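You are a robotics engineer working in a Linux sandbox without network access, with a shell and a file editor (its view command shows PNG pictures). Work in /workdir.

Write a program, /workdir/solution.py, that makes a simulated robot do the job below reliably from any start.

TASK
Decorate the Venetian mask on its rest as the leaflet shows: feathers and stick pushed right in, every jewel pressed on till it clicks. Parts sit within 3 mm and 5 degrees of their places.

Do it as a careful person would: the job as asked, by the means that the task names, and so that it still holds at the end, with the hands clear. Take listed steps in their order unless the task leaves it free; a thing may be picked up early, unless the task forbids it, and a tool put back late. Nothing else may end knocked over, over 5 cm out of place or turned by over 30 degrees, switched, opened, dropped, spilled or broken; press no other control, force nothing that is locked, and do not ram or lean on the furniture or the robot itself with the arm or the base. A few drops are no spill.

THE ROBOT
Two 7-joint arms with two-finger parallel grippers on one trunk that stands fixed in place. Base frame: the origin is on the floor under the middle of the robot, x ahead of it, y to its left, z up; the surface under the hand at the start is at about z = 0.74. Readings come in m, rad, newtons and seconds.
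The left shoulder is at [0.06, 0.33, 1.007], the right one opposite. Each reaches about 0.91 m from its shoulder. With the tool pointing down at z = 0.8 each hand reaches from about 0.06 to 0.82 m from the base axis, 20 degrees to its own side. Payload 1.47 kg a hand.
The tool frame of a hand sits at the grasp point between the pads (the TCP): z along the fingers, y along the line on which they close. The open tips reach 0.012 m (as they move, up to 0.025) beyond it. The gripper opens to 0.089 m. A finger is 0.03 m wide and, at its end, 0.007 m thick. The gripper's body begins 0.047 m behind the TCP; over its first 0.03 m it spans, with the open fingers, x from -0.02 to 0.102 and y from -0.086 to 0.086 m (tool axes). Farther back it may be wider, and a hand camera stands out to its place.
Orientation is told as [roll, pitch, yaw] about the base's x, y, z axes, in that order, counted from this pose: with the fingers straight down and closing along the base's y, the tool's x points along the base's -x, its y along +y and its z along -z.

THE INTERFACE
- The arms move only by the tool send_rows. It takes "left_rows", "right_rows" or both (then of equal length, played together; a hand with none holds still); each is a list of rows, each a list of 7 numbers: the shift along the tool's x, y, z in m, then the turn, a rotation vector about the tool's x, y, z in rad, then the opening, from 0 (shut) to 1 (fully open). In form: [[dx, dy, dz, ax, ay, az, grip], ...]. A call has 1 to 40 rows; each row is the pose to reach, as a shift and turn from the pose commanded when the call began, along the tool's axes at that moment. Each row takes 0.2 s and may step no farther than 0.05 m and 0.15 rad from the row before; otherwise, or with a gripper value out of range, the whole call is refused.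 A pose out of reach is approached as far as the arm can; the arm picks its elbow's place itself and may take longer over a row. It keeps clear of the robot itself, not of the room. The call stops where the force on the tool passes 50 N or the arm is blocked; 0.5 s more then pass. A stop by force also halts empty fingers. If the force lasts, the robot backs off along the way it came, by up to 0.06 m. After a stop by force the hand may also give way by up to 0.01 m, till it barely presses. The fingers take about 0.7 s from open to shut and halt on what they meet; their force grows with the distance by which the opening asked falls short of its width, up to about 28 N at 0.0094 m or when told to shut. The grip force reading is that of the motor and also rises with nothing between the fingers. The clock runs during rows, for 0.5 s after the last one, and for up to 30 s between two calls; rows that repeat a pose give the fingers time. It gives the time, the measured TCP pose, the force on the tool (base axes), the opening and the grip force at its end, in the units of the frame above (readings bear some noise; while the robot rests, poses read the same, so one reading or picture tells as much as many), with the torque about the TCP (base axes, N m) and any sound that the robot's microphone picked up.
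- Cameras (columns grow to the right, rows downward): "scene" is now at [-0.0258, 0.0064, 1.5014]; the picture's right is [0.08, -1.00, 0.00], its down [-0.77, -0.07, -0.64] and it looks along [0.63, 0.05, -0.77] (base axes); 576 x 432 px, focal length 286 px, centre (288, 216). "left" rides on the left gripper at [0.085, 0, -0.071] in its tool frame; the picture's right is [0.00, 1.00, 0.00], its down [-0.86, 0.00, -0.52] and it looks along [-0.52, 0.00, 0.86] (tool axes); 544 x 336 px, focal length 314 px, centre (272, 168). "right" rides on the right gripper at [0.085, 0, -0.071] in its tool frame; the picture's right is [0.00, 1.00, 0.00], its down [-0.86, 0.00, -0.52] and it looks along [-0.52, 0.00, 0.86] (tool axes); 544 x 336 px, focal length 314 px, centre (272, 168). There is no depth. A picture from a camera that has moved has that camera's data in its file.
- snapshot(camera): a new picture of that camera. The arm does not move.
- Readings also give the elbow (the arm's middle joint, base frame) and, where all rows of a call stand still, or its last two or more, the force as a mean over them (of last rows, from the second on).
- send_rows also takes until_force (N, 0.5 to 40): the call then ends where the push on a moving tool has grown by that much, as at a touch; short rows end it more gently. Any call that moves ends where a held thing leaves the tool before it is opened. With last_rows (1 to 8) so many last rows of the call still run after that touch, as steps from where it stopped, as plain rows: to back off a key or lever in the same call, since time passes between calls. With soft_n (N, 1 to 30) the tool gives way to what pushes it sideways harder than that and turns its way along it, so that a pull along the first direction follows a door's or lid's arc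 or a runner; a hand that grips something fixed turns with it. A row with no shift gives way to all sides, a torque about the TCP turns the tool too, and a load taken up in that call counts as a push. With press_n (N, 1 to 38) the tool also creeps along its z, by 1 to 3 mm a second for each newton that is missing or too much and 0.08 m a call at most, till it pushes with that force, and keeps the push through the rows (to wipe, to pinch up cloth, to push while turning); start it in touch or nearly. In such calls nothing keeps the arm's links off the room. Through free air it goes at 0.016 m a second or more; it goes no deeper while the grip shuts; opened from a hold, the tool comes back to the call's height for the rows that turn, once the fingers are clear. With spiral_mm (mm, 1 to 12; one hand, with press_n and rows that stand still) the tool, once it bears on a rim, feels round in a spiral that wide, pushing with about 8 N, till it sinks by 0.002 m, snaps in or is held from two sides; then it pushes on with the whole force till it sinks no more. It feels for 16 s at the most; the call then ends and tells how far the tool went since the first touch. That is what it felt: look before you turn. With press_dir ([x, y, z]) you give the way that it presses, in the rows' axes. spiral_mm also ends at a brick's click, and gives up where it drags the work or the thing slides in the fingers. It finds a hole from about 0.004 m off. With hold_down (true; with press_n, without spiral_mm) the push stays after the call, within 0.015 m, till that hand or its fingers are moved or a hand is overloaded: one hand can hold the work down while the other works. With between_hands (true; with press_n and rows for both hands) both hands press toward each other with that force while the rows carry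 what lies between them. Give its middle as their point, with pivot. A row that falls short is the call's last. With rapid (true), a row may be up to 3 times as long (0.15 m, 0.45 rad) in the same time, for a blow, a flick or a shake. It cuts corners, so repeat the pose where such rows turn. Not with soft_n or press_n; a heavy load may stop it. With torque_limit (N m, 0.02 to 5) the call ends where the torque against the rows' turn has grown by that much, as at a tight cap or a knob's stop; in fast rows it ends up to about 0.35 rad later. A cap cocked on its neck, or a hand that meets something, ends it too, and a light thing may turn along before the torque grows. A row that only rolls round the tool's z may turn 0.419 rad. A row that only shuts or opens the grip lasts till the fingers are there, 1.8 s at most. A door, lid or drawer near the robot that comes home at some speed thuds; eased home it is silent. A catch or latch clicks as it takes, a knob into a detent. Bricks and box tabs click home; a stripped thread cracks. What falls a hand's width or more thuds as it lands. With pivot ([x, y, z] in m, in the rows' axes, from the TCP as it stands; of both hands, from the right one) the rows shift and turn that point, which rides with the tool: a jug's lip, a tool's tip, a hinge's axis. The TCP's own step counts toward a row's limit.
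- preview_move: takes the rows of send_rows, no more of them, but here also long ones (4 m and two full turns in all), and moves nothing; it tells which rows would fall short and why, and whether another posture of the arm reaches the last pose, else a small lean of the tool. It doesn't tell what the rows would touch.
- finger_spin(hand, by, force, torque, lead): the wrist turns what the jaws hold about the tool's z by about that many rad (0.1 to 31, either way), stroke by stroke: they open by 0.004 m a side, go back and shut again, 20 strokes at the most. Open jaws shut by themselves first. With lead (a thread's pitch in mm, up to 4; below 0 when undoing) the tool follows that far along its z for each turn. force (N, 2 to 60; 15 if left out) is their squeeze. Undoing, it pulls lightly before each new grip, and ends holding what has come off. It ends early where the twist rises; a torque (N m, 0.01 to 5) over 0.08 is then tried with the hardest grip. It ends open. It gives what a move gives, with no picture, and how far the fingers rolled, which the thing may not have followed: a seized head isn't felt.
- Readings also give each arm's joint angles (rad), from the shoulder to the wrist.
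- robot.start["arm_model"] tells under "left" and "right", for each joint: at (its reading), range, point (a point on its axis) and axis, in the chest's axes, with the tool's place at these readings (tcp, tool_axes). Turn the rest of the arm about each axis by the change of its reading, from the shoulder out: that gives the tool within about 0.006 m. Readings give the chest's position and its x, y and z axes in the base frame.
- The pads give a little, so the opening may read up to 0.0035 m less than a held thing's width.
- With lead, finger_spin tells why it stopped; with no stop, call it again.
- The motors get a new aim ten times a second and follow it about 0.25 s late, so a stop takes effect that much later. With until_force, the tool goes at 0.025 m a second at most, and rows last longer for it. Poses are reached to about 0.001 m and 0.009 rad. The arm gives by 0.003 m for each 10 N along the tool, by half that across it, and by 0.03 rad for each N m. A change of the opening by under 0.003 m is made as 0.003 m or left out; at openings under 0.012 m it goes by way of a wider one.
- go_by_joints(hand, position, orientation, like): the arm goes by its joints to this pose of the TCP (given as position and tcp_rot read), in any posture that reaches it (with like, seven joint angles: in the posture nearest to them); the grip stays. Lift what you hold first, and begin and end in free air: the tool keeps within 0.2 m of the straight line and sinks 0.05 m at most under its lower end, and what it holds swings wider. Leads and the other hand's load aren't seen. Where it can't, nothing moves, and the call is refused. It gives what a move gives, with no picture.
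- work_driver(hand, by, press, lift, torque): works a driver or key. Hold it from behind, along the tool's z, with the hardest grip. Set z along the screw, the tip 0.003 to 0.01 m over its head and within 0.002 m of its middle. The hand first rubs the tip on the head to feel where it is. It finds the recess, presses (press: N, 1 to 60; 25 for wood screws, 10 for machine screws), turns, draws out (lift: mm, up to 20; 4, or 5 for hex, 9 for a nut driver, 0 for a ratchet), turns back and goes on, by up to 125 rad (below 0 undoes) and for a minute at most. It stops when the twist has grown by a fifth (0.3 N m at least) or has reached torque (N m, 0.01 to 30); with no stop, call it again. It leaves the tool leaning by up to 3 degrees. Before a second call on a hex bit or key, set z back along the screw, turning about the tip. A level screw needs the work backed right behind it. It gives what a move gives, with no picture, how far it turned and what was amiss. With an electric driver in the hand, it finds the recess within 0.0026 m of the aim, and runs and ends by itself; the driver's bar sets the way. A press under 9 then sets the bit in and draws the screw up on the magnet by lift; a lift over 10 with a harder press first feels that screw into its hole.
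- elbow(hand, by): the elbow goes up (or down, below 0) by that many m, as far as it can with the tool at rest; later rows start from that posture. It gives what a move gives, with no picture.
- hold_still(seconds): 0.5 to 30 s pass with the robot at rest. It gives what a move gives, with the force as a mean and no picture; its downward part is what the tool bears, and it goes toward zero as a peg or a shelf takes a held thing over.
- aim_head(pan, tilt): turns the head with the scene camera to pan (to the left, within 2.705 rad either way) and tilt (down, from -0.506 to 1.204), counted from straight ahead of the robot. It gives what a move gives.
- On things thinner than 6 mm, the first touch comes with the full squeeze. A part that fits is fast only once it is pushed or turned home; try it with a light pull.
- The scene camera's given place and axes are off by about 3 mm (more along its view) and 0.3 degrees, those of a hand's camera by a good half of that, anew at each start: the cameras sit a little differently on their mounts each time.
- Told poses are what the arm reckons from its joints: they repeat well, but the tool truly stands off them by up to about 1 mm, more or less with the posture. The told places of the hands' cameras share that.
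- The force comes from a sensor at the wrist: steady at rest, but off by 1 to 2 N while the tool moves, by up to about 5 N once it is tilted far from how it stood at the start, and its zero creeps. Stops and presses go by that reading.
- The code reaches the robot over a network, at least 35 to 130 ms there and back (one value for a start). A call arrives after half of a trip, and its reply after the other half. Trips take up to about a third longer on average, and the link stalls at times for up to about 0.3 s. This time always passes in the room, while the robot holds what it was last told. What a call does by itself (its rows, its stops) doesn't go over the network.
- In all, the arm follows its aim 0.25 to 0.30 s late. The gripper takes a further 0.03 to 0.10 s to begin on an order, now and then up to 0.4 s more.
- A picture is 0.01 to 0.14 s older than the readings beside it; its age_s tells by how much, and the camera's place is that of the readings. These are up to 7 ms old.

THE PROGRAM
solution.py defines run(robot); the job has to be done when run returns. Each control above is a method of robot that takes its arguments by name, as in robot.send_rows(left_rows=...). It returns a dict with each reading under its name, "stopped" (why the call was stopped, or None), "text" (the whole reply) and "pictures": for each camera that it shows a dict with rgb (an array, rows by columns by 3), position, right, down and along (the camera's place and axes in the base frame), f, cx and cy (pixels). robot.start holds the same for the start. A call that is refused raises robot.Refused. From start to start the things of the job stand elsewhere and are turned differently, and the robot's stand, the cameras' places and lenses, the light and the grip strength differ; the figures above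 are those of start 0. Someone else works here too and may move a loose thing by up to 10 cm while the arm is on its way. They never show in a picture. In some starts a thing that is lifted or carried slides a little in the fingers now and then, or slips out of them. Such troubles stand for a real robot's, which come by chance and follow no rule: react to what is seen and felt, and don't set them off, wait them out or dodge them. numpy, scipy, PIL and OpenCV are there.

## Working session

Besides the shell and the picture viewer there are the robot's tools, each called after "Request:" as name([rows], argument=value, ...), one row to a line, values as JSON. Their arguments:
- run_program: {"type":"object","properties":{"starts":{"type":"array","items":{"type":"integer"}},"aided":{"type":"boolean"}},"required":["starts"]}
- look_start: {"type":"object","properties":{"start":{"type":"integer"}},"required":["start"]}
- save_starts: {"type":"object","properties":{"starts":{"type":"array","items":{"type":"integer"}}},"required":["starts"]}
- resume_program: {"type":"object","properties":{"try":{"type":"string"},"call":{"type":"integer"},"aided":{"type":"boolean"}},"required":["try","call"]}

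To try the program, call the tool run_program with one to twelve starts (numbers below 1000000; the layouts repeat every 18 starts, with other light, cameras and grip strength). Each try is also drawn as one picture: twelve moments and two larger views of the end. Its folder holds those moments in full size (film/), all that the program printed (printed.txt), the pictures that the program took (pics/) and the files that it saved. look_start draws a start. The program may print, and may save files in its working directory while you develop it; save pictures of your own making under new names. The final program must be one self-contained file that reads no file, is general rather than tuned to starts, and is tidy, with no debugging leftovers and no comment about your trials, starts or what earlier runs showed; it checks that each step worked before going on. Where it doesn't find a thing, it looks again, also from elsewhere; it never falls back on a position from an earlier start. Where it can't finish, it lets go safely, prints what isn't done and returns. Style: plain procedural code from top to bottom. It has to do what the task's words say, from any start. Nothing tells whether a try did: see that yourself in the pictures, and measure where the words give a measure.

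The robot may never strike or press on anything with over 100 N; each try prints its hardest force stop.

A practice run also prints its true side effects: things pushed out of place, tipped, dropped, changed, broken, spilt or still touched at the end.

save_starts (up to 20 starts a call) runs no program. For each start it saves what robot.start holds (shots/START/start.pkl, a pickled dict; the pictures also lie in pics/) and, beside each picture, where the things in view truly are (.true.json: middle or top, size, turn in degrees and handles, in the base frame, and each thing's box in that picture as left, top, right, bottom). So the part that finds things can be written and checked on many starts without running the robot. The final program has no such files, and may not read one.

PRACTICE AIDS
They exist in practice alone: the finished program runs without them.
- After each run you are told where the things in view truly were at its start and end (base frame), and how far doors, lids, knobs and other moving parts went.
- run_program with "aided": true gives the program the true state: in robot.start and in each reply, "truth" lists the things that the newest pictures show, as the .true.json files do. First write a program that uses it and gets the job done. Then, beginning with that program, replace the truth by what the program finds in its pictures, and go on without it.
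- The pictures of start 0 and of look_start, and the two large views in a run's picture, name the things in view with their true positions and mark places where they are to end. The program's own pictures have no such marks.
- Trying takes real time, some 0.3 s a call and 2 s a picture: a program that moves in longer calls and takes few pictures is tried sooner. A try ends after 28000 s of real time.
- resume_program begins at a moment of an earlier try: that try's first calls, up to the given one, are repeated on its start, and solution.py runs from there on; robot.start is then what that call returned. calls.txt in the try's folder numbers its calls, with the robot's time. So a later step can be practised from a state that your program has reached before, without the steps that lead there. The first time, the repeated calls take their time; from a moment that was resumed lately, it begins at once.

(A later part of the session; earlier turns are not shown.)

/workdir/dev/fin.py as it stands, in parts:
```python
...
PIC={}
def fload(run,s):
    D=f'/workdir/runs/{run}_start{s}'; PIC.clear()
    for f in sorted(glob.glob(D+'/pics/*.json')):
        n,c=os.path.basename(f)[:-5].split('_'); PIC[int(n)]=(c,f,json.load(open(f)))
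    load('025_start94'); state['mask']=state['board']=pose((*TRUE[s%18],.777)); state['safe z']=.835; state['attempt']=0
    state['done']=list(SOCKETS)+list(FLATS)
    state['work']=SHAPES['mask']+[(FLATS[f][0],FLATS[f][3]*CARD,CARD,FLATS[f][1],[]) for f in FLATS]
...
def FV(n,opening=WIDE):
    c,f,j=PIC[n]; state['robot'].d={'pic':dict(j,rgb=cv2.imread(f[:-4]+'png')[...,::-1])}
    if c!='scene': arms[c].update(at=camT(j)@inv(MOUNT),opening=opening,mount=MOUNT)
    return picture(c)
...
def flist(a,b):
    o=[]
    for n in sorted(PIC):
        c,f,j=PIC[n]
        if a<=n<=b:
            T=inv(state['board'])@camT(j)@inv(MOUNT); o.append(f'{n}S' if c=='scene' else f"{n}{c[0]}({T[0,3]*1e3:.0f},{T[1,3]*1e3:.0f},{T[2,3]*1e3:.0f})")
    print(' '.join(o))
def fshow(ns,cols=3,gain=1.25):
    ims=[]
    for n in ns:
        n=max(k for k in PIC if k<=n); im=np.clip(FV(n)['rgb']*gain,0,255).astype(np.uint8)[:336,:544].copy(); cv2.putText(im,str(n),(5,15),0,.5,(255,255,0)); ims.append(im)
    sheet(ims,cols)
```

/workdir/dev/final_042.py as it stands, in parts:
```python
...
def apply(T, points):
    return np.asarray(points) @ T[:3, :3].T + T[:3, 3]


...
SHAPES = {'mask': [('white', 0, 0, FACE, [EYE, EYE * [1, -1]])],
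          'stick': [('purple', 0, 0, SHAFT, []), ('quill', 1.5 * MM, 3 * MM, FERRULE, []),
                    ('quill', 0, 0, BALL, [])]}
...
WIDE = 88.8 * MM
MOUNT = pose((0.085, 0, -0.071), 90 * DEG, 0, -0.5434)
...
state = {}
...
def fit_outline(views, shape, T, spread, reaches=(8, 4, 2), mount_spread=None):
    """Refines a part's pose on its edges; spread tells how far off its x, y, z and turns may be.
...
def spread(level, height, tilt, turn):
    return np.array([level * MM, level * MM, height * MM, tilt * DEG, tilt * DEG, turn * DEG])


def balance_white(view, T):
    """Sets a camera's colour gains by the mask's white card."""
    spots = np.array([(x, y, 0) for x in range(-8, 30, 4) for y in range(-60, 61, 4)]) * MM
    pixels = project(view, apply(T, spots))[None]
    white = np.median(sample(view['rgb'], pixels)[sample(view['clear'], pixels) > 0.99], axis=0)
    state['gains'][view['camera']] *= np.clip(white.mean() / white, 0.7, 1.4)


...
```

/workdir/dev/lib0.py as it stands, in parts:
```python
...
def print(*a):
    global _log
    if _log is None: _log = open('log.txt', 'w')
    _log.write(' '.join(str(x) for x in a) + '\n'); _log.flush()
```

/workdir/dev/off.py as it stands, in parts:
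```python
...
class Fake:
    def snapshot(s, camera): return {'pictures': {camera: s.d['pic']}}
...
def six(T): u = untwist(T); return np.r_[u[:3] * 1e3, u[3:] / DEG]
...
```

Request:
run_program(starts=[306,307,308,311,313,318,319,320,322,323,329,334])

```text
start 306: the program ran to its end; ended at 1039 s after 539 calls; force stops 0; side effects: none; picture: runs/045_start306/film.png
truly, at the start (base frame, m): lilac crown middle [0.563, 0.46, 0.761], turned -90.0 degrees; pink petal middle [0.566, 0.328, 0.761], turned -90.0 degrees; left yellow brow middle [0.444, 0.465, 0.761], turned -90.0 degrees; left pink frill middle [0.466, 0.335, 0.761], turned -90.0 degrees; right yellow brow middle [0.428, -0.205, 0.761], turned -90.0 degrees; right pink frill middle [0.426, -0.075, 0.761], turned -90.0 degrees; purple feather middle [0.606, -0.148, 0.765], turned 180.0 degrees; orange feather middle [0.552, -0.205, 0.765], turned 180.0 degrees; teal feather middle [0.498, -0.148, 0.765], turned 180.0 degrees; gold stick middle [0.333, -0.181, 0.765], turned -180.0 degrees; red jewel middle [0.363, 0.192, 0.758], turned -90.0 degrees; green jewel middle [0.363, 0.237, 0.757], turned -90.0 degrees; blue jewel middle [0.363, 0.282, 0.757], turned -90.0 degrees; blue jewel middle [0.363, 0.327, 0.757], turned -90.0 degrees; teal jewel middle [0.37, 0.399, 0.757], turned 135.0 degrees; card mask middle [0.477, 0.13, 0.774], turned -90.0 degrees
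truly, at the end (base frame, m): lilac crown middle [0.519, 0.131, 0.779], turned -90.0 degrees; pink petal middle [0.505, 0.13, 0.783], turned -90.0 degrees; left yellow brow middle [0.48, 0.198, 0.779], turned -90.0 degrees; left pink frill middle [0.436, 0.23, 0.779], turned -90.0 degrees; right yellow brow middle [0.48, 0.063, 0.779], turned -90.0 degrees; right pink frill middle [0.435, 0.031, 0.779], turned -90.0 degrees; purple feather middle [0.578, 0.208, 0.763], turned -56.0 degrees; orange feather middle [0.602, 0.131, 0.763], turned -90.0 degrees; teal feather middle [0.577, 0.052, 0.763], turned -124.0 degrees; gold stick middle [0.373, -0.003, 0.762], turned 122.0 degrees; red tape gun middle [0.487, -0.636, 0.769], turned 10.0 degrees; brown carton left bottom flap middle [0.408, -0.81, 0.748], turned to 0.0 degrees (shut 90.0, open 0.0); brown carton front bottom flap middle [0.404, -0.845, 0.742], turned to 0.0 degrees (shut 90.0, open 0.0); brown carton left wall middle [0.493, -0.81, 0.748], turned to 2.0 degrees (shut 90.0, open 0.0); brown carton middle [0.493, -0.845, 0.742], turned -90.0 degrees; brown carton left top flap middle [0.578, -0.81, 0.748], turned to 0.0 degrees (shut 90.0, open 0.0)
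truly, parts that move: brown carton left bottom flap turns from 90 (shut) to 0 (open) degrees: 0 at the start, 0 to 0 on the way, 0 at the end; brown carton front bottom flap turns from 90 (shut) to 0 (open) degrees: 0 at the start, 0 to 0 on the way, 0 at the end; brown carton left wall turns from 90 (shut) to 0 (open) degrees: 2 at the start, 2 to 2 on the way, 2 at the end; brown carton left top flap turns from 90 (shut) to 0 (open) degrees: 0 at the start, 0 to 0 on the way, 0 at the end
teal feather: the left arm fell short
The mask is decorated.

start 307: the program ran to its end; ended at 1085 s after 565 calls; force stops 0; side effects: none; picture: runs/045_start307/film.png
truly, at the start (base frame, m): lilac crown middle [0.513, 0.26, 0.761], turned -90.0 degrees; pink petal middle [0.516, 0.128, 0.761], turned -90.0 degrees; left yellow brow middle [0.394, 0.265, 0.761], turned -90.0 degrees; left pink frill middle [0.416, 0.135, 0.761], turned -90.0 degrees; right yellow brow middle [0.378, -0.405, 0.761], turned -90.0 degrees; right pink frill middle [0.376, -0.275, 0.761], turned -90.0 degrees; purple feather middle [0.556, -0.348, 0.765], turned -180.0 degrees; orange feather middle [0.502, -0.405, 0.765], turned -180.0 degrees; teal feather middle [0.448, -0.348, 0.765], turned -180.0 degrees; gold stick middle [0.283, -0.381, 0.765], turned -180.0 degrees; red jewel middle [0.313, -0.008, 0.758], turned -90.0 degrees; green jewel middle [0.313, 0.037, 0.757], turned -90.0 degrees; card mask middle [0.427, -0.07, 0.774], turned -90.0 degrees; mask work board middle [0.408, -0.07, 0.758], turned -90.0 degrees
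truly, at the end (base frame, m): lilac crown middle [0.469, -0.069, 0.779], turned -90.0 degrees; pink petal middle [0.455, -0.069, 0.783], turned -90.0 degrees; left yellow brow middle [0.43, -0.001, 0.779], turned -90.0 degrees; left pink frill middle [0.386, 0.031, 0.779], turned -89.0 degrees; right yellow brow middle [0.43, -0.136, 0.779], turned -90.0 degrees; right pink frill middle [0.385, -0.169, 0.779], turned -91.0 degrees; purple feather middle [0.528, 0.009, 0.763], turned -56.0 degrees; orange feather middle [0.552, -0.07, 0.763], turned -90.0 degrees; teal feather middle [0.529, -0.147, 0.763], turned -124.0 degrees; gold stick middle [0.323, -0.202, 0.762], turned 121.0 degrees; red jewel middle [0.446, -0.069, 0.793], turned -90.0 degrees; folded teal t-shirt middle [0.563, -0.604, 0.771], turned -89.0 degrees; red tape gun middle [0.437, -0.836, 0.769], turned 10.0 degrees; folded teal t-shirt middle [0.573, -0.6, 0.75], turned -91.0 degrees
right crown: the jewel has been moved
left crown: a jewel lies under an edge of the mask
The mask is decorated.

start 308: the program ran to its end; ended at 904 s after 496 calls; force stops 0; side effects: none; picture: runs/045_start308/film.png
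truly, at the start (base frame, m): lilac crown middle [0.613, 0.31, 0.761], turned -90.0 degrees; pink petal middle [0.616, 0.178, 0.761], turned -90.0 degrees; left yellow brow middle [0.494, 0.315, 0.761], turned -90.0 degrees; left pink frill middle [0.516, 0.185, 0.761], turned -90.0 degrees; right yellow brow middle [0.478, -0.355, 0.761], turned -90.0 degrees; right pink frill middle [0.476, -0.225, 0.761], turned -90.0 degrees; purple feather middle [0.656, -0.298, 0.765], turned -180.0 degrees; orange feather middle [0.602, -0.355, 0.765], turned -180.0 degrees; teal feather middle [0.548, -0.298, 0.765], turned -180.0 degrees; gold stick middle [0.383, -0.331, 0.765], turned -180.0 degrees; red jewel middle [0.413, 0.042, 0.758], turned -90.0 degrees; white pearl stud middle [0.344, 0.245, 0.758], turned 41.0 degrees; green jewel middle [0.39, 0.091, 0.757], turned 25.0 degrees; green jewel middle [0.324, 0.111, 0.746], turned 13.0 degrees; blue jewel middle [0.413, 0.132, 0.757], turned -90.0 degrees; blue jewel middle [0.368, 0.132, 0.757], turned -90.0 degrees
truly, at the end (base frame, m): lilac crown middle [0.569, -0.019, 0.779], turned -90.0 degrees; pink petal middle [0.555, -0.019, 0.783], turned -91.0 degrees; left yellow brow middle [0.531, 0.049, 0.779], turned -90.0 degrees; left pink frill middle [0.486, 0.081, 0.779], turned -90.0 degrees; right yellow brow middle [0.531, -0.086, 0.779], turned -90.0 degrees; right pink frill middle [0.485, -0.119, 0.779], turned -91.0 degrees; purple feather middle [0.629, 0.058, 0.763], turned -57.0 degrees; orange feather middle [0.652, -0.02, 0.763], turned -90.0 degrees; teal feather middle [0.629, -0.097, 0.763], turned -123.0 degrees; gold stick middle [0.423, -0.151, 0.762], turned 122.0 degrees; red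 tape gun middle [0.537, -0.786, 0.769], turned 10.0 degrees; folded teal t-shirt middle [0.663, -0.554, 0.771], turned -89.0 degrees
The mask is decorated.

start 311: the program ran to its end; ended at 1057 s after 577 calls; force stops 0; side effects: none; picture: runs/045_start311/film.png
truly, at the start (base frame, m): lilac crown middle [0.663, 0.36, 0.761], turned -90.0 degrees; pink petal middle [0.666, 0.228, 0.761], turned -90.0 degrees; left yellow brow middle [0.544, 0.365, 0.761], turned -90.0 degrees; left pink frill middle [0.566, 0.235, 0.761], turned -90.0 degrees; right yellow brow middle [0.528, -0.305, 0.761], turned -90.0 degrees; right pink frill middle [0.526, -0.175, 0.761], turned -90.0 degrees; purple feather middle [0.706, -0.248, 0.765], turned 180.0 degrees; orange feather middle [0.652, -0.305, 0.765], turned 180.0 degrees; teal feather middle [0.598, -0.248, 0.765], turned 180.0 degrees; gold stick middle [0.433, -0.281, 0.765], turned -180.0 degrees; red jewel middle [0.463, 0.092, 0.758], turned -90.0 degrees; white pearl stud middle [0.452, 0.315, 0.758], turned 90.0 degrees; green jewel middle [0.463, 0.137, 0.757], turned -90.0 degrees; green jewel middle [0.418, 0.137, 0.757], turned -90.0 degrees; blue jewel middle [0.463, 0.182, 0.757], turned -90.0 degrees; blue jewel middle [0.369, 0.177, 0.746], turned -32.0 degrees
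truly, at the end (base frame, m): lilac crown middle [0.62, 0.03, 0.779], turned -90.0 degrees; pink petal middle [0.605, 0.03, 0.783], turned -90.0 degrees; left yellow brow middle [0.58, 0.098, 0.779], turned -90.0 degrees; left pink frill middle [0.536, 0.13, 0.779], turned -90.0 degrees; right yellow brow middle [0.58, -0.037, 0.779], turned -90.0 degrees; right pink frill middle [0.535, -0.07, 0.779], turned -91.0 degrees; purple feather middle [0.679, 0.107, 0.763], turned -57.0 degrees; orange feather middle [0.702, 0.03, 0.763], turned -90.0 degrees; teal feather middle [0.678, -0.049, 0.763], turned -125.0 degrees; gold stick middle [0.473, -0.102, 0.762], turned 121.0 degrees; red tape gun middle [0.587, -0.736, 0.769], turned 10.0 degrees
The mask is decorated.

start 313: the program ran to its end; ended at 984 s after 536 calls; force stops 0; side effects: none; picture: runs/045_start313/film.png
truly, at the start (base frame, m): lilac crown middle [0.663, 0.36, 0.761], turned -90.0 degrees; pink petal middle [0.666, 0.228, 0.761], turned -90.0 degrees; left yellow brow middle [0.544, 0.365, 0.761], turned -90.0 degrees; left pink frill middle [0.566, 0.235, 0.761], turned -90.0 degrees; right yellow brow middle [0.528, -0.305, 0.761], turned -90.0 degrees; right pink frill middle [0.526, -0.175, 0.761], turned -90.0 degrees; purple feather middle [0.706, -0.248, 0.765], turned -180.0 degrees; orange feather middle [0.652, -0.305, 0.765], turned -180.0 degrees; teal feather middle [0.598, -0.248, 0.765], turned -180.0 degrees; gold stick middle [0.433, -0.281, 0.765], turned -180.0 degrees; red jewel middle [0.446, 0.054, 0.758], turned -111.0 degrees; white pearl stud middle [0.375, -0.017, 0.747], turned 1.0 degrees; green jewel middle [0.463, 0.137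, 0.757], turned -90.0 degrees; green jewel middle [0.39, 0.149, 0.757], turned 50.0 degrees; blue jewel middle [0.463, 0.182, 0.757], turned -90.0 degrees; blue jewel middle [0.375, 0.186, 0.746], turned 21.0 degrees
truly, at the end (base frame, m): lilac crown middle [0.619, 0.03, 0.779], turned -90.0 degrees; pink petal middle [0.604, 0.03, 0.783], turned -90.0 degrees; left yellow brow middle [0.58, 0.098, 0.779], turned -89.0 degrees; left pink frill middle [0.535, 0.13, 0.779], turned -88.0 degrees; right yellow brow middle [0.58, -0.037, 0.779], turned -90.0 degrees; right pink frill middle [0.535, -0.07, 0.779], turned -90.0 degrees; purple feather middle [0.677, 0.109, 0.763], turned -56.0 degrees; orange feather middle [0.702, 0.03, 0.763], turned -90.0 degrees; teal feather middle [0.678, -0.047, 0.763], turned -124.0 degrees; gold stick middle [0.473, -0.103, 0.762], turned 122.0 degrees; red tape gun middle [0.587, -0.736, 0.769], turned 10.0 degrees
The mask is decorated.

start 318: the program ran to its end; ended at 3773 s after 2046 calls; force stops 0; side effects: none; picture: runs/045_start318/film.png
truly, at the start (base frame, m): lilac crown middle [0.613, 0.31, 0.761], turned -90.0 degrees; pink petal middle [0.616, 0.178, 0.761], turned -90.0 degrees; left yellow brow middle [0.494, 0.315, 0.761], turned -90.0 degrees; left pink frill middle [0.516, 0.185, 0.761], turned -90.0 degrees; right yellow brow middle [0.478, -0.355, 0.761], turned -90.0 degrees; right pink frill middle [0.476, -0.225, 0.761], turned -90.0 degrees; purple feather middle [0.656, -0.298, 0.765], turned 180.0 degrees; orange feather middle [0.602, -0.355, 0.765], turned 180.0 degrees; teal feather middle [0.548, -0.298, 0.765], turned 180.0 degrees; gold stick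 middle [0.383, -0.331, 0.765], turned -180.0 degrees; red jewel middle [0.391, 0.003, 0.758], turned 121.0 degrees; white pearl stud middle [0.35, -0.191, 0.758], turned -32.0 degrees; green jewel middle [0.391, 0.09, 0.757], turned -14.0 degrees; green jewel middle [0.31, 0.071, 0.746], turned 167.0 degrees; blue jewel middle [0.413, 0.132, 0.757], turned -90.0 degrees; blue jewel middle [0.323, 0.116, 0.746], turned -177.0 degrees
truly, at the end (base frame, m): lilac crown middle [0.571, -0.018, 0.78], turned -89.0 degrees; pink petal middle [0.617, 0.179, 0.761], turned -90.0 degrees; left yellow brow middle [0.495, 0.316, 0.761], turned -88.0 degrees; left pink frill middle [0.517, 0.186, 0.761], turned -90.0 degrees; right yellow brow middle [0.479, -0.354, 0.761], turned -90.0 degrees; right pink frill middle [0.481, -0.225, 0.761], turned -93.0 degrees; purple feather middle [0.653, 0.069, 0.754], turned -61.0 degrees; orange feather middle [0.679, -0.013, 0.752], turned -87.0 degrees; teal feather middle [0.637, -0.097, 0.759], turned -122.0 degrees; gold stick middle [0.424, -0.155, 0.767], turned 124.0 degrees; red jewel middle [0.392, 0.004, 0.758], turned 121.0 degrees; blue jewel middle [0.414, 0.133, 0.757], turned -90.0 degrees; blue jewel middle [0.408, 0.165, 0.757], turned -57.0 degrees; red tape gun middle [0.537, -0.786, 0.769], turned 10.0 degrees; folded teal t-shirt middle [0.663, -0.555, 0.771], turned -89.0 degrees
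not where it was
right brow: the mask is not where it was
right brow: the mask is not where it was
right brow: the mask is not where it was
right brow: the mask is not where it was
right brow: the mask is not where it was
right brow: the mask is not where it was
right brow: the mask is not where it was
right brow: the mask is not where it was
right brow: the mask is not where it was
right brow: the mask is not where it was
right brow: the mask is not where it was
left frill: the mask is not where it was
left frill: the mask is not where it was
left frill: the mask is not where it was
left frill: the mask is not where it was
left frill: the mask is not where it was
left frill: the mask is not where it was
left frill: the mask is not where it was
left frill: the mask is not where it was
left frill: the mask is not where it was
left frill: the mask is not where it was
left frill: the mask is not where it was
left frill: the mask is not where it was
right frill: the mask is not where it was
right frill: the mask is not where it was
right frill: the mask is not where it was
right frill: the mask is not where it was
right frill: the mask is not where it was
right frill: the mask is not where it was
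right frill: the mask is not where it was
right frill: the mask is not where it was
right frill: the mask is not where it was
right frill: the mask is not where it was
right frill: the mask is not where it was
right frill: the mask is not where it was
petal: the mask is not where it was
petal: the mask is not where it was
petal: the mask is not where it was
petal: the mask is not where it was
petal: the mask is not where it was
petal: the mask is not where it was
petal: the mask is not where it was
petal: the mask is not where it was
petal: the mask is not where it was
petal: the mask is not where it was
petal: the mask is not where it was
petal: the mask is not where it was
Not done: lay on the crown; lay on the left brow; lay on the right brow; lay on the left frill; lay on the right frill; lay on the petal; set the jewel at the upper middle; set the jewel at the lower middle; set the jewel at the right crown; set the jewel at the left crown; set the jewel at the right outer brow; set the jewel at the right inner brow; set the jewel at the left inner brow; set the jewel at the left outer brow; set the jewel at the right cheek; set the jewel at the left cheek; push home the purple feather; push home the orange feather; push home the teal feather; push home the stick

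start 319: the program ran to its end; ended at 1006 s after 561 calls; force stops 0; side effects: none; picture: runs/045_start319/film.png
truly, at the start (base frame, m): lilac crown middle [0.563, 0.41, 0.761], turned -90.0 degrees; pink petal middle [0.566, 0.278, 0.761], turned -90.0 degrees; left yellow brow middle [0.444, 0.415, 0.761], turned -90.0 degrees; left pink frill middle [0.466, 0.285, 0.761], turned -90.0 degrees; right yellow brow middle [0.428, -0.255, 0.761], turned -90.0 degrees; right pink frill middle [0.426, -0.125, 0.761], turned -90.0 degrees; purple feather middle [0.606, -0.198, 0.765], turned 180.0 degrees; orange feather middle [0.552, -0.255, 0.765], turned 180.0 degrees; teal feather middle [0.498, -0.198, 0.765], turned 180.0 degrees; gold stick middle [0.333, -0.231, 0.765], turned -180.0 degrees; red jewel middle [0.363, 0.142, 0.758], turned -90.0 degrees; green jewel middle [0.363, 0.187, 0.757], turned -90.0 degrees; blue jewel middle [0.363, 0.232, 0.757], turned -90.0 degrees; blue jewel middle [0.399, 0.295, 0.757], turned 70.0 degrees; teal jewel middle [0.375, 0.341, 0.757], turned 146.0 degrees; card mask middle [0.477, 0.08, 0.774], turned -90.0 degrees
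truly, at the end (base frame, m): lilac crown middle [0.519, 0.081, 0.779], turned -90.0 degrees; pink petal middle [0.504, 0.081, 0.783], turned -90.0 degrees; left yellow brow middle [0.479, 0.148, 0.779], turned -90.0 degrees; left pink frill middle [0.435, 0.18, 0.779], turned -89.0 degrees; right yellow brow middle [0.479, 0.013, 0.779], turned -90.0 degrees; right pink frill middle [0.435, -0.019, 0.779], turned -90.0 degrees; purple feather middle [0.577, 0.159, 0.763], turned -56.0 degrees; orange feather middle [0.601, 0.082, 0.763], turned -89.0 degrees; teal feather middle [0.578, 0.003, 0.763], turned -124.0 degrees; gold stick middle [0.373, -0.053, 0.762], turned 122.0 degrees; red tape gun middle [0.487, -0.686, 0.769], turned 10.0 degrees; brown carton left bottom flap middle [0.408, -0.86, 0.748], turned to 0.0 degrees (shut 90.0, open 0.0); brown carton front bottom flap middle [0.404, -0.895, 0.742], turned to 0.0 degrees (shut 90.0, open 0.0); brown carton left wall middle [0.493, -0.86, 0.748], turned to 2.0 degrees (shut 90.0, open 0.0); folded teal t-shirt middle [0.613, -0.455, 0.771], turned -89.0 degrees; folded teal t-shirt middle [0.623, -0.451, 0.75], turned -91.0 degrees
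truly, parts that move: brown carton left bottom flap turns from 90 (shut) to 0 (open) degrees: 0 at the start, 0 to 0 on the way, 0 at the end; brown carton front bottom flap turns from 90 (shut) to 0 (open) degrees: 0 at the start, 0 to 0 on the way, 0 at the end; brown carton left wall turns from 90 (shut) to 0 (open) degrees: 2 at the start, 2 to 2 on the way, 2 at the end
right cheek: it slipped out of the fingers
The mask is decorated.

start 320: the program ran to its end; ended at 1513 s after 791 calls; force stops 0; side effects: none; picture: runs/045_start320/film.png
truly, at the start (base frame, m): lilac crown middle [0.563, 0.41, 0.761], turned -90.0 degrees; pink petal middle [0.566, 0.278, 0.761], turned -90.0 degrees; left yellow brow middle [0.444, 0.415, 0.761], turned -90.0 degrees; left pink frill middle [0.466, 0.285, 0.761], turned -90.0 degrees; right yellow brow middle [0.428, -0.255, 0.761], turned -90.0 degrees; right pink frill middle [0.426, -0.125, 0.761], turned -90.0 degrees; purple feather middle [0.606, -0.198, 0.765], turned -180.0 degrees; orange feather middle [0.552, -0.255, 0.765], turned -180.0 degrees; teal feather middle [0.498, -0.198, 0.765], turned -180.0 degrees; gold stick middle [0.333, -0.231, 0.765], turned -180.0 degrees; red jewel middle [0.343, 0.13, 0.758], turned 126.0 degrees; green jewel middle [0.363, 0.187, 0.757], turned -90.0 degrees; green jewel middle [0.318, 0.187, 0.757], turned -90.0 degrees; blue jewel middle [0.363, 0.232, 0.757], turned -90.0 degrees; blue jewel middle [0.318, 0.232, 0.757], turned -90.0 degrees; blue jewel middle [0.377, 0.311, 0.757], turned -96.0 degrees
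truly, at the end (base frame, m): lilac crown middle [0.52, 0.081, 0.779], turned -90.0 degrees; pink petal middle [0.505, 0.081, 0.783], turned -90.0 degrees; left yellow brow middle [0.481, 0.149, 0.779], turned -90.0 degrees; left pink frill middle [0.436, 0.18, 0.779], turned -90.0 degrees; right yellow brow middle [0.481, 0.014, 0.779], turned -90.0 degrees; right pink frill middle [0.436, -0.018, 0.779], turned -90.0 degrees; purple feather middle [0.579, 0.158, 0.763], turned -56.0 degrees; orange feather middle [0.602, 0.081, 0.763], turned -90.0 degrees; teal feather middle [0.578, 0.003, 0.763], turned -124.0 degrees; gold stick middle [0.373, -0.053, 0.762], turned 122.0 degrees; blue jewel middle [0.5, -0.01, 0.788], turned 1.0 degrees; red tape gun middle [0.487, -0.686, 0.769], turned 10.0 degrees; brown carton left bottom flap middle [0.408, -0.86, 0.748], turned to 0.0 degrees (shut 90.0, open 0.0); brown carton front bottom flap middle [0.405, -0.895, 0.742], turned to 0.0 degrees (shut 90.0, open 0.0); brown carton left wall middle [0.493, -0.86, 0.748], turned to 2.0 degrees (shut 90.0, open 0.0); folded teal t-shirt middle [0.613, -0.454, 0.771], turned -89.0 degrees
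truly, parts that move: brown carton left bottom flap turns from 90 (shut) to 0 (open) degrees: 0 at the start, 0 to 0 on the way, 0 at the end; brown carton front bottom flap turns from 90 (shut) to 0 (open) degrees: 0 at the start, 0 to 0 on the way, 0 at the end; brown carton left wall turns from 90 (shut) to 0 (open) degrees: 2 at the start, 2 to 2 on the way, 2 at the end
crown: it slipped out of the fingers
crown: it slipped out of the fingers
crown: the grip missed
crown: it slipped out of the fingers
crown: it had to be laid straight first
right brow: it slipped out of the fingers
lower middle: it slipped out of the fingers
right outer brow: the jewel has been moved
left outer brow: its jewel was not found
teal feather: the left arm fell short
The mask is decorated.

start 322: the program ran to its end; ended at 995 s after 518 calls; force stops 0; side effects: none; picture: runs/045_start322/film.png
truly, at the start (base frame, m): lilac crown middle [0.513, 0.26, 0.761], turned -90.0 degrees; pink petal middle [0.516, 0.128, 0.761], turned -90.0 degrees; left yellow brow middle [0.394, 0.265, 0.761], turned -90.0 degrees; left pink frill middle [0.416, 0.135, 0.761], turned -90.0 degrees; right yellow brow middle [0.378, -0.405, 0.761], turned -90.0 degrees; right pink frill middle [0.376, -0.275, 0.761], turned -90.0 degrees; purple feather middle [0.556, -0.348, 0.765], turned -180.0 degrees; orange feather middle [0.502, -0.405, 0.765], turned -180.0 degrees; teal feather middle [0.448, -0.348, 0.765], turned -180.0 degrees; gold stick middle [0.283, -0.381, 0.765], turned -180.0 degrees; red jewel middle [0.313, -0.008, 0.758], turned -90.0 degrees; card mask middle [0.427, -0.07, 0.774], turned -90.0 degrees; mask work board middle [0.408, -0.07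, 0.758], turned -90.0 degrees; mask leaflet middle [0.73, -0.121, 0.873], turned -89.0 degrees
truly, at the end (base frame, m): lilac crown middle [0.47, -0.069, 0.779], turned -90.0 degrees; pink petal middle [0.454, -0.069, 0.783], turned -89.0 degrees; left yellow brow middle [0.43, -0.001, 0.779], turned -90.0 degrees; left pink frill middle [0.385, 0.03, 0.779], turned -89.0 degrees; right yellow brow middle [0.431, -0.136, 0.779], turned -90.0 degrees; right pink frill middle [0.386, -0.169, 0.779], turned -90.0 degrees; purple feather middle [0.528, 0.01, 0.763], turned -55.0 degrees; orange feather middle [0.552, -0.068, 0.763], turned -89.0 degrees; teal feather middle [0.529, -0.146, 0.763], turned -123.0 degrees; gold stick middle [0.324, -0.202, 0.762], turned 122.0 degrees; folded teal t-shirt middle [0.563, -0.604, 0.771], turned -89.0 degrees; red tape gun middle [0.437, -0.836, 0.769], turned 10.0 degrees; folded teal t-shirt middle [0.573, -0.6, 0.75], turned -91.0 degrees
The mask is decorated.

start 323: the program ran to its end; ended at 997 s after 551 calls; force stops 0; side effects: none; picture: runs/045_start323/film.png
truly, at the start (base frame, m): lilac crown middle [0.613, 0.36, 0.761], turned -90.0 degrees; pink petal middle [0.616, 0.228, 0.761], turned -90.0 degrees; left yellow brow middle [0.494, 0.365, 0.761], turned -90.0 degrees; left pink frill middle [0.516, 0.235, 0.761], turned -90.0 degrees; right yellow brow middle [0.478, -0.305, 0.761], turned -90.0 degrees; right pink frill middle [0.476, -0.175, 0.761], turned -90.0 degrees; purple feather middle [0.656, -0.248, 0.765], turned 180.0 degrees; orange feather middle [0.602, -0.305, 0.765], turned 180.0 degrees; teal feather middle [0.548, -0.248, 0.765], turned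 180.0 degrees; gold stick middle [0.383, -0.281, 0.765], turned -180.0 degrees; red jewel middle [0.413, 0.092, 0.758], turned -90.0 degrees; green jewel middle [0.4, 0.143, 0.757], turned -16.0 degrees; blue jewel middle [0.413, 0.182, 0.757], turned -90.0 degrees; blue jewel middle [0.379, 0.175, 0.757], turned 28.0 degrees; blue jewel middle [0.413, 0.227, 0.757], turned -90.0 degrees; teal jewel middle [0.411, 0.293, 0.757], turned 66.0 degrees
truly, at the end (base frame, m): lilac crown middle [0.57, 0.031, 0.779], turned -90.0 degrees; pink petal middle [0.555, 0.03, 0.783], turned -90.0 degrees; left yellow brow middle [0.53, 0.098, 0.779], turned -90.0 degrees; left pink frill middle [0.486, 0.13, 0.779], turned -90.0 degrees; right yellow brow middle [0.531, -0.037, 0.779], turned -90.0 degrees; right pink frill middle [0.486, -0.069, 0.779], turned -89.0 degrees; purple feather middle [0.628, 0.108, 0.763], turned -56.0 degrees; orange feather middle [0.652, 0.031, 0.763], turned -89.0 degrees; teal feather middle [0.629, -0.047, 0.763], turned -123.0 degrees; gold stick middle [0.423, -0.103, 0.762], turned 122.0 degrees; red tape gun middle [0.537, -0.736, 0.769], turned 10.0 degrees; brown carton left bottom flap middle [0.458, -0.91, 0.748], turned to 0.0 degrees (shut 90.0, open 0.0); folded teal t-shirt middle [0.663, -0.505, 0.771], turned -89.0 degrees
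truly, parts that move: brown carton left bottom flap turns from 90 (shut) to 0 (open) degrees: 0 at the start, 0 to 0 on the way, 0 at the end
The mask is decorated.

start 329: the program ran to its end; ended at 1058 s after 564 calls; force stops 0; side effects: none; picture: runs/045_start329/film.png
truly, at the start (base frame, m): lilac crown middle [0.663, 0.36, 0.761], turned -90.0 degrees; pink petal middle [0.666, 0.228, 0.761], turned -90.0 degrees; left yellow brow middle [0.544, 0.365, 0.761], turned -90.0 degrees; left pink frill middle [0.566, 0.235, 0.761], turned -90.0 degrees; right yellow brow middle [0.528, -0.305, 0.761], turned -90.0 degrees; right pink frill middle [0.526, -0.175, 0.761], turned -90.0 degrees; purple feather middle [0.706, -0.248, 0.765], turned -180.0 degrees; orange feather middle [0.652, -0.305, 0.765], turned -180.0 degrees; teal feather middle [0.598, -0.248, 0.765], turned -180.0 degrees; gold stick middle [0.433, -0.281, 0.765], turned -180.0 degrees; red jewel middle [0.463, 0.092, 0.758], turned -90.0 degrees; white pearl stud middle [0.452, 0.315, 0.758], turned 90.0 degrees; green jewel middle [0.463, 0.137, 0.757], turned -90.0 degrees; green jewel middle [0.418, 0.137, 0.757], turned -90.0 degrees; blue jewel middle [0.463, 0.182, 0.757], turned -90.0 degrees; blue jewel middle [0.369, 0.177, 0.746], turned -32.0 degrees
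truly, at the end (base frame, m): lilac crown middle [0.619, 0.031, 0.779], turned -90.0 degrees; pink petal middle [0.604, 0.031, 0.783], turned -92.0 degrees; left yellow brow middle [0.58, 0.098, 0.779], turned -90.0 degrees; left pink frill middle [0.535, 0.13, 0.779], turned -90.0 degrees; right yellow brow middle [0.58, -0.037, 0.779], turned -90.0 degrees; right pink frill middle [0.534, -0.069, 0.779], turned -91.0 degrees; purple feather middle [0.678, 0.108, 0.763], turned -56.0 degrees; orange feather middle [0.702, 0.03, 0.763], turned -90.0 degrees; teal feather middle [0.678, -0.047, 0.763], turned -124.0 degrees; gold stick middle [0.473, -0.103, 0.762], turned 122.0 degrees; red tape gun middle [0.587, -0.736, 0.769], turned 10.0 degrees
The mask is decorated.

start 334: the program ran to its end; ended at 1139 s after 624 calls; force stops 0; side effects: none; picture: runs/045_start334/film.png
truly, at the start (base frame, m): lilac crown middle [0.663, 0.26, 0.761], turned -90.0 degrees; pink petal middle [0.666, 0.128, 0.761], turned -90.0 degrees; left yellow brow middle [0.544, 0.265, 0.761], turned -90.0 degrees; left pink frill middle [0.566, 0.135, 0.761], turned -90.0 degrees; right yellow brow middle [0.528, -0.405, 0.761], turned -90.0 degrees; right pink frill middle [0.526, -0.275, 0.761], turned -90.0 degrees; purple feather middle [0.706, -0.348, 0.765], turned -180.0 degrees; orange feather middle [0.652, -0.405, 0.765], turned -180.0 degrees; teal feather middle [0.598, -0.348, 0.765], turned -180.0 degrees; gold stick middle [0.433, -0.381, 0.765], turned -180.0 degrees; red jewel middle [0.463, -0.008, 0.758], turned -90.0 degrees; white pearl stud middle [0.368, 0.211, 0.747], turned 100.0 degrees; green jewel middle [0.463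, 0.037, 0.757], turned -90.0 degrees; green jewel middle [0.418, 0.037, 0.757], turned -90.0 degrees; blue jewel middle [0.463, 0.082, 0.757], turned -90.0 degrees; blue jewel middle [0.402, 0.109, 0.757], turned -58.0 degrees
truly, at the end (base frame, m): lilac crown middle [0.619, -0.069, 0.779], turned -90.0 degrees; pink petal middle [0.605, -0.069, 0.783], turned -90.0 degrees; left yellow brow middle [0.58, -0.002, 0.779], turned -90.0 degrees; left pink frill middle [0.536, 0.03, 0.779], turned -91.0 degrees; right yellow brow middle [0.581, -0.137, 0.779], turned -90.0 degrees; right pink frill middle [0.536, -0.169, 0.779], turned -91.0 degrees; purple feather middle [0.679, 0.008, 0.763], turned -57.0 degrees; orange feather middle [0.702, -0.069, 0.763], turned -90.0 degrees; teal feather middle [0.679, -0.147, 0.763], turned -124.0 degrees; gold stick middle [0.474, -0.202, 0.762], turned 122.0 degrees; blue jewel middle [0.6, 0.022, 0.788], turned -117.0 degrees
left frill: it does not go over its pegs
The mask is decorated.
```

```bash
cd /workdir/dev; cmp final_045.py ../solution.py; uniq -c ../runs/045_start318/printed.txt | cut -c1-150 | head -20; python3 - <<'E'
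from fin import *
fload('045',318); flist(30,215)
E
```

```text
      3 stick: the mask is not where it was
      3 stick: it does not go into its socket
      1 stick: it slipped out of the fingers
      5 stick: it does not go into its socket
      7 crown: it does not go over its pegs
      2 crown: it does not lie flat on the mask
      3 crown: it has shifted in the fingers
     12 left brow: the mask is not where it was
     12 right brow: the mask is not where it was
     12 left frill: the mask is not where it was
     12 right frill: the mask is not where it was
     12 petal: the mask is not where it was
     12 crown: the mask is not where it was
     12 left brow: the mask is not where it was
     12 right brow: the mask is not where it was
     12 left frill: the mask is not where it was
     12 right frill: the mask is not where it was
     12 petal: the mask is not where it was
      1 Not done: lay on the crown; lay on the left brow; lay on the right brow; lay on the left frill; lay on the right frill; lay on the petal; set 
31r(-2,1,95) 33r(-5,-0,95) 36r(-5,45,95) 38r(-4,-44,94) 41r(-4,1,94) 43r(15,1,60) 52r(84,-268,201) 54r(171,-240,72) 57r(127,-240,37) 67r(85,71,34) 74r(68,58,59) 77r(118,-296,72) 79r(73,-298,37) 89r(106,1,33) 95r(106,2,33) 104r(80,1,58) 106r(63,-240,72) 108r(18,-240,37) 118r(82,-67,34) 125r(63,-55,58) 127r(-102,-286,66) 130r(-146,-283,30) 139r(-108,-136,22) 145r(-110,-135,23) 154S 156r(6,7,114) 159S 161r(6,7,114) 164S 166r(6,8,114) 168r(69,4,203) 172l(65,114,66) 174l(-7,173,163) 177r(-10,-167,161) 180r(-102,-284,65) 182r(-146,-284,29) 191r(-104,-129,21) 195r(-102,-130,22) 199r(-103,-130,22) 204r(-102,-131,22) 208r(-103,-131,22) 212r(-103,-131,22)
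```

```bash
cd /workdir/dev; python3 - <<'E'
from fin import *
fload('045',318); fshow([104,125,130,139,145,156,168,191,195],cols=3)
a=cv2.imread('/workdir/pics/a.png'); cv2.imwrite('/workdir/pics/a.png',cv2.resize(a,None,fx=.85,fy=.85,interpolation=cv2.INTER_AREA))
E
awk 'NR>=95 && NR<=150' ../runs/045_start318/calls.txt | tr '\n' ';' | sed 's/ s send_rows//g; s/ s snapshot/S/g; s/ s go_by_joints/J/g'
```

```text
95 188.4;96 189.7;97 191.7;98 193.3;99 193.4S;100 196.7;101 196.8S;102 200.3;103 200.3S;104 201.6;105 204.3;106 205.5;107 206.7;108 208.2;109 211.0;110 213.4;111 213.5S;112 215.3;113 218.6;114 220.2;115 222.8;116 222.9S;117 224.4;118 227.3;119 233.4;120 234.7;121 236.9;122 240.1;123 241.2 s aim_head;124 241.3S;125 247.0;126 247.1S;127 252.1;128 253.1 s aim_head;129 253.2S;130 258.3;131 258.4S;132 263.4;133 264.6 s aim_head;134 264.7S;135 269.8;136 269.9S;137 271.6;138 271.6S;139 276.5;140 284.9;141 285.0S;142 290.5;143 290.6S;144 294.8;145 298.8;146 298.9S;147 303.0;148 303.1S;149 306.6;150 306.7S;
```

View /workdir/pics/a.png

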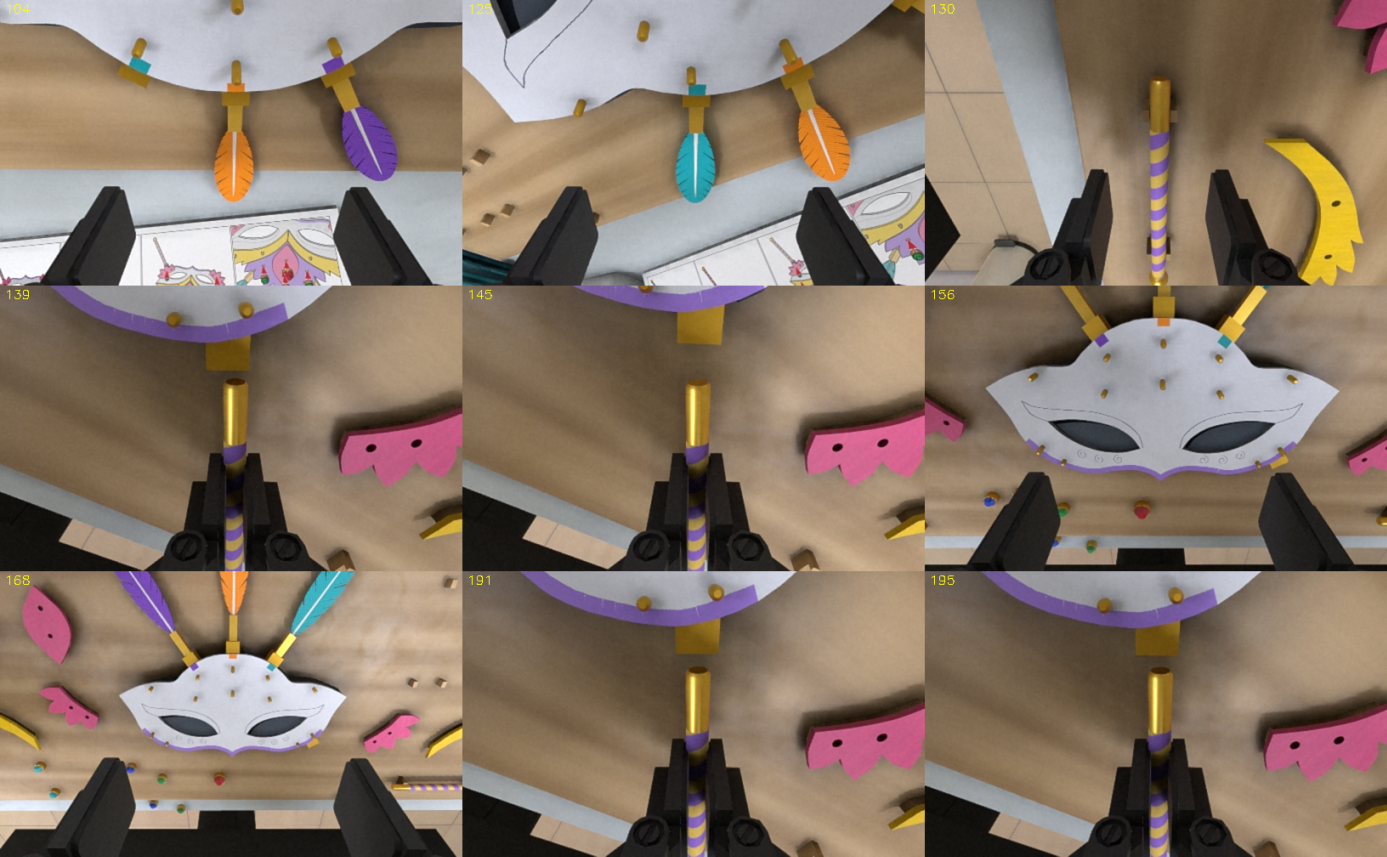

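```bash
cd /workdir/dev; cat > ../solution.py <<'E'
import numpy as np
def run(robot):
    s = robot.start
    print(s['t'], s['right_position'], s['right_contact_force'], s['right_opening'], str(s['stopped'])[:100])
    r = robot.snapshot(camera='right'); r2 = robot.snapshot(camera='scene')
    for t in r['truth'] + r2['truth']:
        if any(k in t['name'] for k in ('mask', 'stick')): print({k: v for k, v in t.items() if k != 'box'})
E
```

```text
(no output)
```

Request:
resume_program(try="045_start318", call=112, aided=true)

```text
start 318: the program ran to its end; ended at 216 s after 2 calls; force stops 0; side effects: sm stick is still touched; picture: runs/046_start318/film.png
truly, at the start (base frame, m): lilac crown middle [0.613, 0.31, 0.761], turned -90.0 degrees; pink petal middle [0.616, 0.178, 0.761], turned -90.0 degrees; left yellow brow middle [0.494, 0.315, 0.761], turned -90.0 degrees; left pink frill middle [0.516, 0.185, 0.761], turned -90.0 degrees; right yellow brow middle [0.478, -0.355, 0.761], turned -90.0 degrees; right pink frill middle [0.476, -0.225, 0.761], turned -90.0 degrees; purple feather middle [0.656, -0.298, 0.765], turned 180.0 degrees; orange feather middle [0.602, -0.355, 0.765], turned 180.0 degrees; teal feather middle [0.548, -0.298, 0.765], turned 180.0 degrees; gold stick middle [0.383, -0.331, 0.765], turned -180.0 degrees; red jewel middle [0.391, 0.003, 0.758], turned 121.0 degrees; white pearl stud middle [0.35, -0.191, 0.758], turned -32.0 degrees; green jewel middle [0.391, 0.09, 0.757], turned -14.0 degrees; green jewel middle [0.31, 0.071, 0.746], turned 167.0 degrees; blue jewel middle [0.413, 0.132, 0.757], turned -90.0 degrees; blue jewel middle [0.323, 0.116, 0.746], turned -177.0 degrees
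truly, at the end (base frame, m): lilac crown middle [0.613, 0.31, 0.761], turned -90.0 degrees; pink petal middle [0.616, 0.178, 0.761], turned -90.0 degrees; left yellow brow middle [0.494, 0.315, 0.761], turned -90.0 degrees; left pink frill middle [0.516, 0.185, 0.761], turned -90.0 degrees; right yellow brow middle [0.478, -0.355, 0.761], turned -90.0 degrees; right pink frill middle [0.476, -0.225, 0.761], turned -90.0 degrees; purple feather middle [0.624, 0.058, 0.761], turned -57.0 degrees; orange feather middle [0.646, -0.021, 0.76], turned -91.0 degrees; teal feather middle [0.623, -0.096, 0.761], turned -122.0 degrees; gold stick middle [0.398, -0.171, 0.765], turned 124.0 degrees; red jewel middle [0.391, 0.003, 0.758], turned 121.0 degrees; white pearl stud middle [0.35, -0.191, 0.758], turned -32.0 degrees; green jewel middle [0.391, 0.09, 0.757], turned -14.0 degrees; green jewel middle [0.31, 0.071, 0.746], turned 167.0 degrees; blue jewel middle [0.413, 0.132, 0.757], turned -90.0 degrees; blue jewel middle [0.323, 0.116, 0.746], turned -177.0 degrees
215.3 [0.4189, -0.1556, 0.7832] [-0.2, -0.2, 0.1] 0.0084 None
{'name': 'gold stick', 'centre': [0.398, -0.17, 0.765], 'size': [0.014, 0.152, 0.014], 'yaw': 124.0, 'tilt': 0, 'foot_top_z': [0.758, 0.772]}
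{'name': 'gold stick', 'centre': [0.398, -0.171, 0.765], 'size': [0.014, 0.152, 0.014], 'yaw': 124.0, 'tilt': 0, 'foot_top_z': [0.758, 0.772]}
```

```bash
cd /workdir/dev; cp final_042.py ../solution.py; cat > c86.py <<'E'
from fin import *
import off
# mask pose over the rod stage of a final run, with the right camera calibrated offline
def track(run,s,upto,show=True):
    fload(run,s); state['done']=[]; state['work']=list(SHAPES['mask'])
    ns=[n for n in sorted(PIC) if PIC[n][0]=='right' and n>0]; balance_white(FV(ns[0]),state['mask'])
    vs=[FV(n) for n in ns[1:6]]; M,sh=fit_outline(vs,state['work'],state['mask'],spread(5,2,.1,2),(12,8,4,2,2),spread(3,3,.3,.3))
    fix=inv(vs[0]['tool']@MOUNT)@vs[0]['at']; out=[]; P=M
    for n in ns[6:]:
        if n>upto: break
        v=FV(n); p=apply(inv(M),v['tool'][:3,3])*1e3
        if abs(p[1])>150: continue
        v['at']=v['at']@fix; v['clear']=FV(n,WIDE if p[2]>50 else .008)['clear']
        if p[2]>80: P,sh=fit_outline([v],state['work'],P,spread(6,4,4,2),(16,8,4,2,2)); out.append((n,p,six(inv(M)@P),sh)); continue
        Q,sh=fit_outline([v],state['work'],M,spread(6,.01,.01,1),(24,16,8,4,2,2)); out.append((n,p,six(inv(M)@Q),sh))
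    if show:
        for n,p,e,sh in out: print(n,p.round(),e.round(1),round(sh,2))
    return out
if __name__=='__main__':
    track('045',318,200); print(); track('045',308,150)
E
python3 c86.py; awk 'NR>=52 && NR<=100' ../runs/045_start318/calls.txt | tr '\n' ';' | sed 's/ s send_rows//g; s/ s snapshot/S/g; s/ s go_by_joints/J/g'
```

```text
67 [88. 70. 34.] [ 0.1 -0.2 -0.  -0.  -0.   0. ] 0.89
74 [70. 57. 58.] [-0.4 -0.7 -0.  -0.   0.  -0. ] 0.95
89 [109.  -1.  32.] [-0.1 -0.7  0.   0.  -0.   0. ] 0.91
95 [108.   0.  33.] [ 1.1 -0.   0.   0.  -0.  -0.2] 0.92
104 [82. -1. 58.] [-4.6 -0.8  0.  -0.  -0.   0.5] 0.66
118 [ 84. -68.  34.] [-5.3 -2.   0.  -0.   0.   1.3] 0.74
125 [ 65. -56.  58.] [-5.5 -1.2  0.  -0.  -0.   0.7] 0.71
139 [-106. -137.   22.] [-7.4 -1.1  0.  -0.   0.   1. ] 0.64
145 [-108. -136.   22.] [1.1 3.9 0.  0.  0.  0.2] 0.7
156 [  8.   6. 114.] [ 2.7  3.   2.3 -0.3  2.5 -0.4] 0.97
161 [  8.   6. 114.] [ 2.7  2.8  2.3 -0.4  2.5 -0.4] 0.97
166 [  8.   7. 114.] [ 2.7  2.9  2.5 -0.3  2.5 -0.4] 0.97
168 [ 71.   3. 202.] [ 2.8  3.   2.4 -0.4  2.5 -0.4] 0.97
191 [-102. -130.   21.] [ 1.1  2.5  0.  -0.   0.   0.5] 0.62
195 [-100. -131.   22.] [ 1.1  2.2  0.  -0.   0.   0.4] 0.61
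199 [-101. -131.   22.] [ 1.4  2.3  0.  -0.   0.   0.5] 0.64

69 [88. 69. 32.] [-0.2  0.  -0.  -0.   0.  -0. ] 0.89
76 [71. 56. 57.] [-0.6 -0.8 -0.  -0.   0.  -0.1] 0.96
91 [109.  -0.  32.] [-0.8 -0.5 -0.   0.   0.  -0.1] 0.93
99 [86. -0. 57.] [-1.  -0.3 -0.   0.   0.  -0.1] 0.96
113 [ 88. -69.  31.] [-0.8 -0.5 -0.   0.   0.  -0.1] 0.88
122 [ 70. -57.  57.] [-0.6  0.3 -0.   0.   0.  -0. ] 0.94
138 [-103. -134.   20.] [-0.5  0.4 -0.   0.  -0.  -0.1] 0.8
145 [ -81. -118.   57.] [ 0.1  1.1 -0.   0.  -0.   0.3] 0.95
52 102.8;53 108.0;54 109.2;55 111.3;56 113.1;57 113.2S;58 118.4;59 118.5S;60 121.9;61 122.0S;62 123.3;63 126.2;64 127.4;65 128.6;66 130.1;67 134.1;68 136.1;69 136.2S;70 137.8;71 141.4;72 143.3;73 145.9;74 146.0S;75 147.7;76 151.8;77 155.2;78 156.4;79 158.5;80 160.1;81 160.2S;82 164.4;83 164.6S;84 168.0;85 168.1S;86 169.4;87 172.2;88 173.4;89 174.7;90 176.1;91 179.2;92 181.2;93 181.3S;94 183.0;95 188.4;96 189.7;97 191.7;98 193.3;99 193.4S;100 196.7;
```

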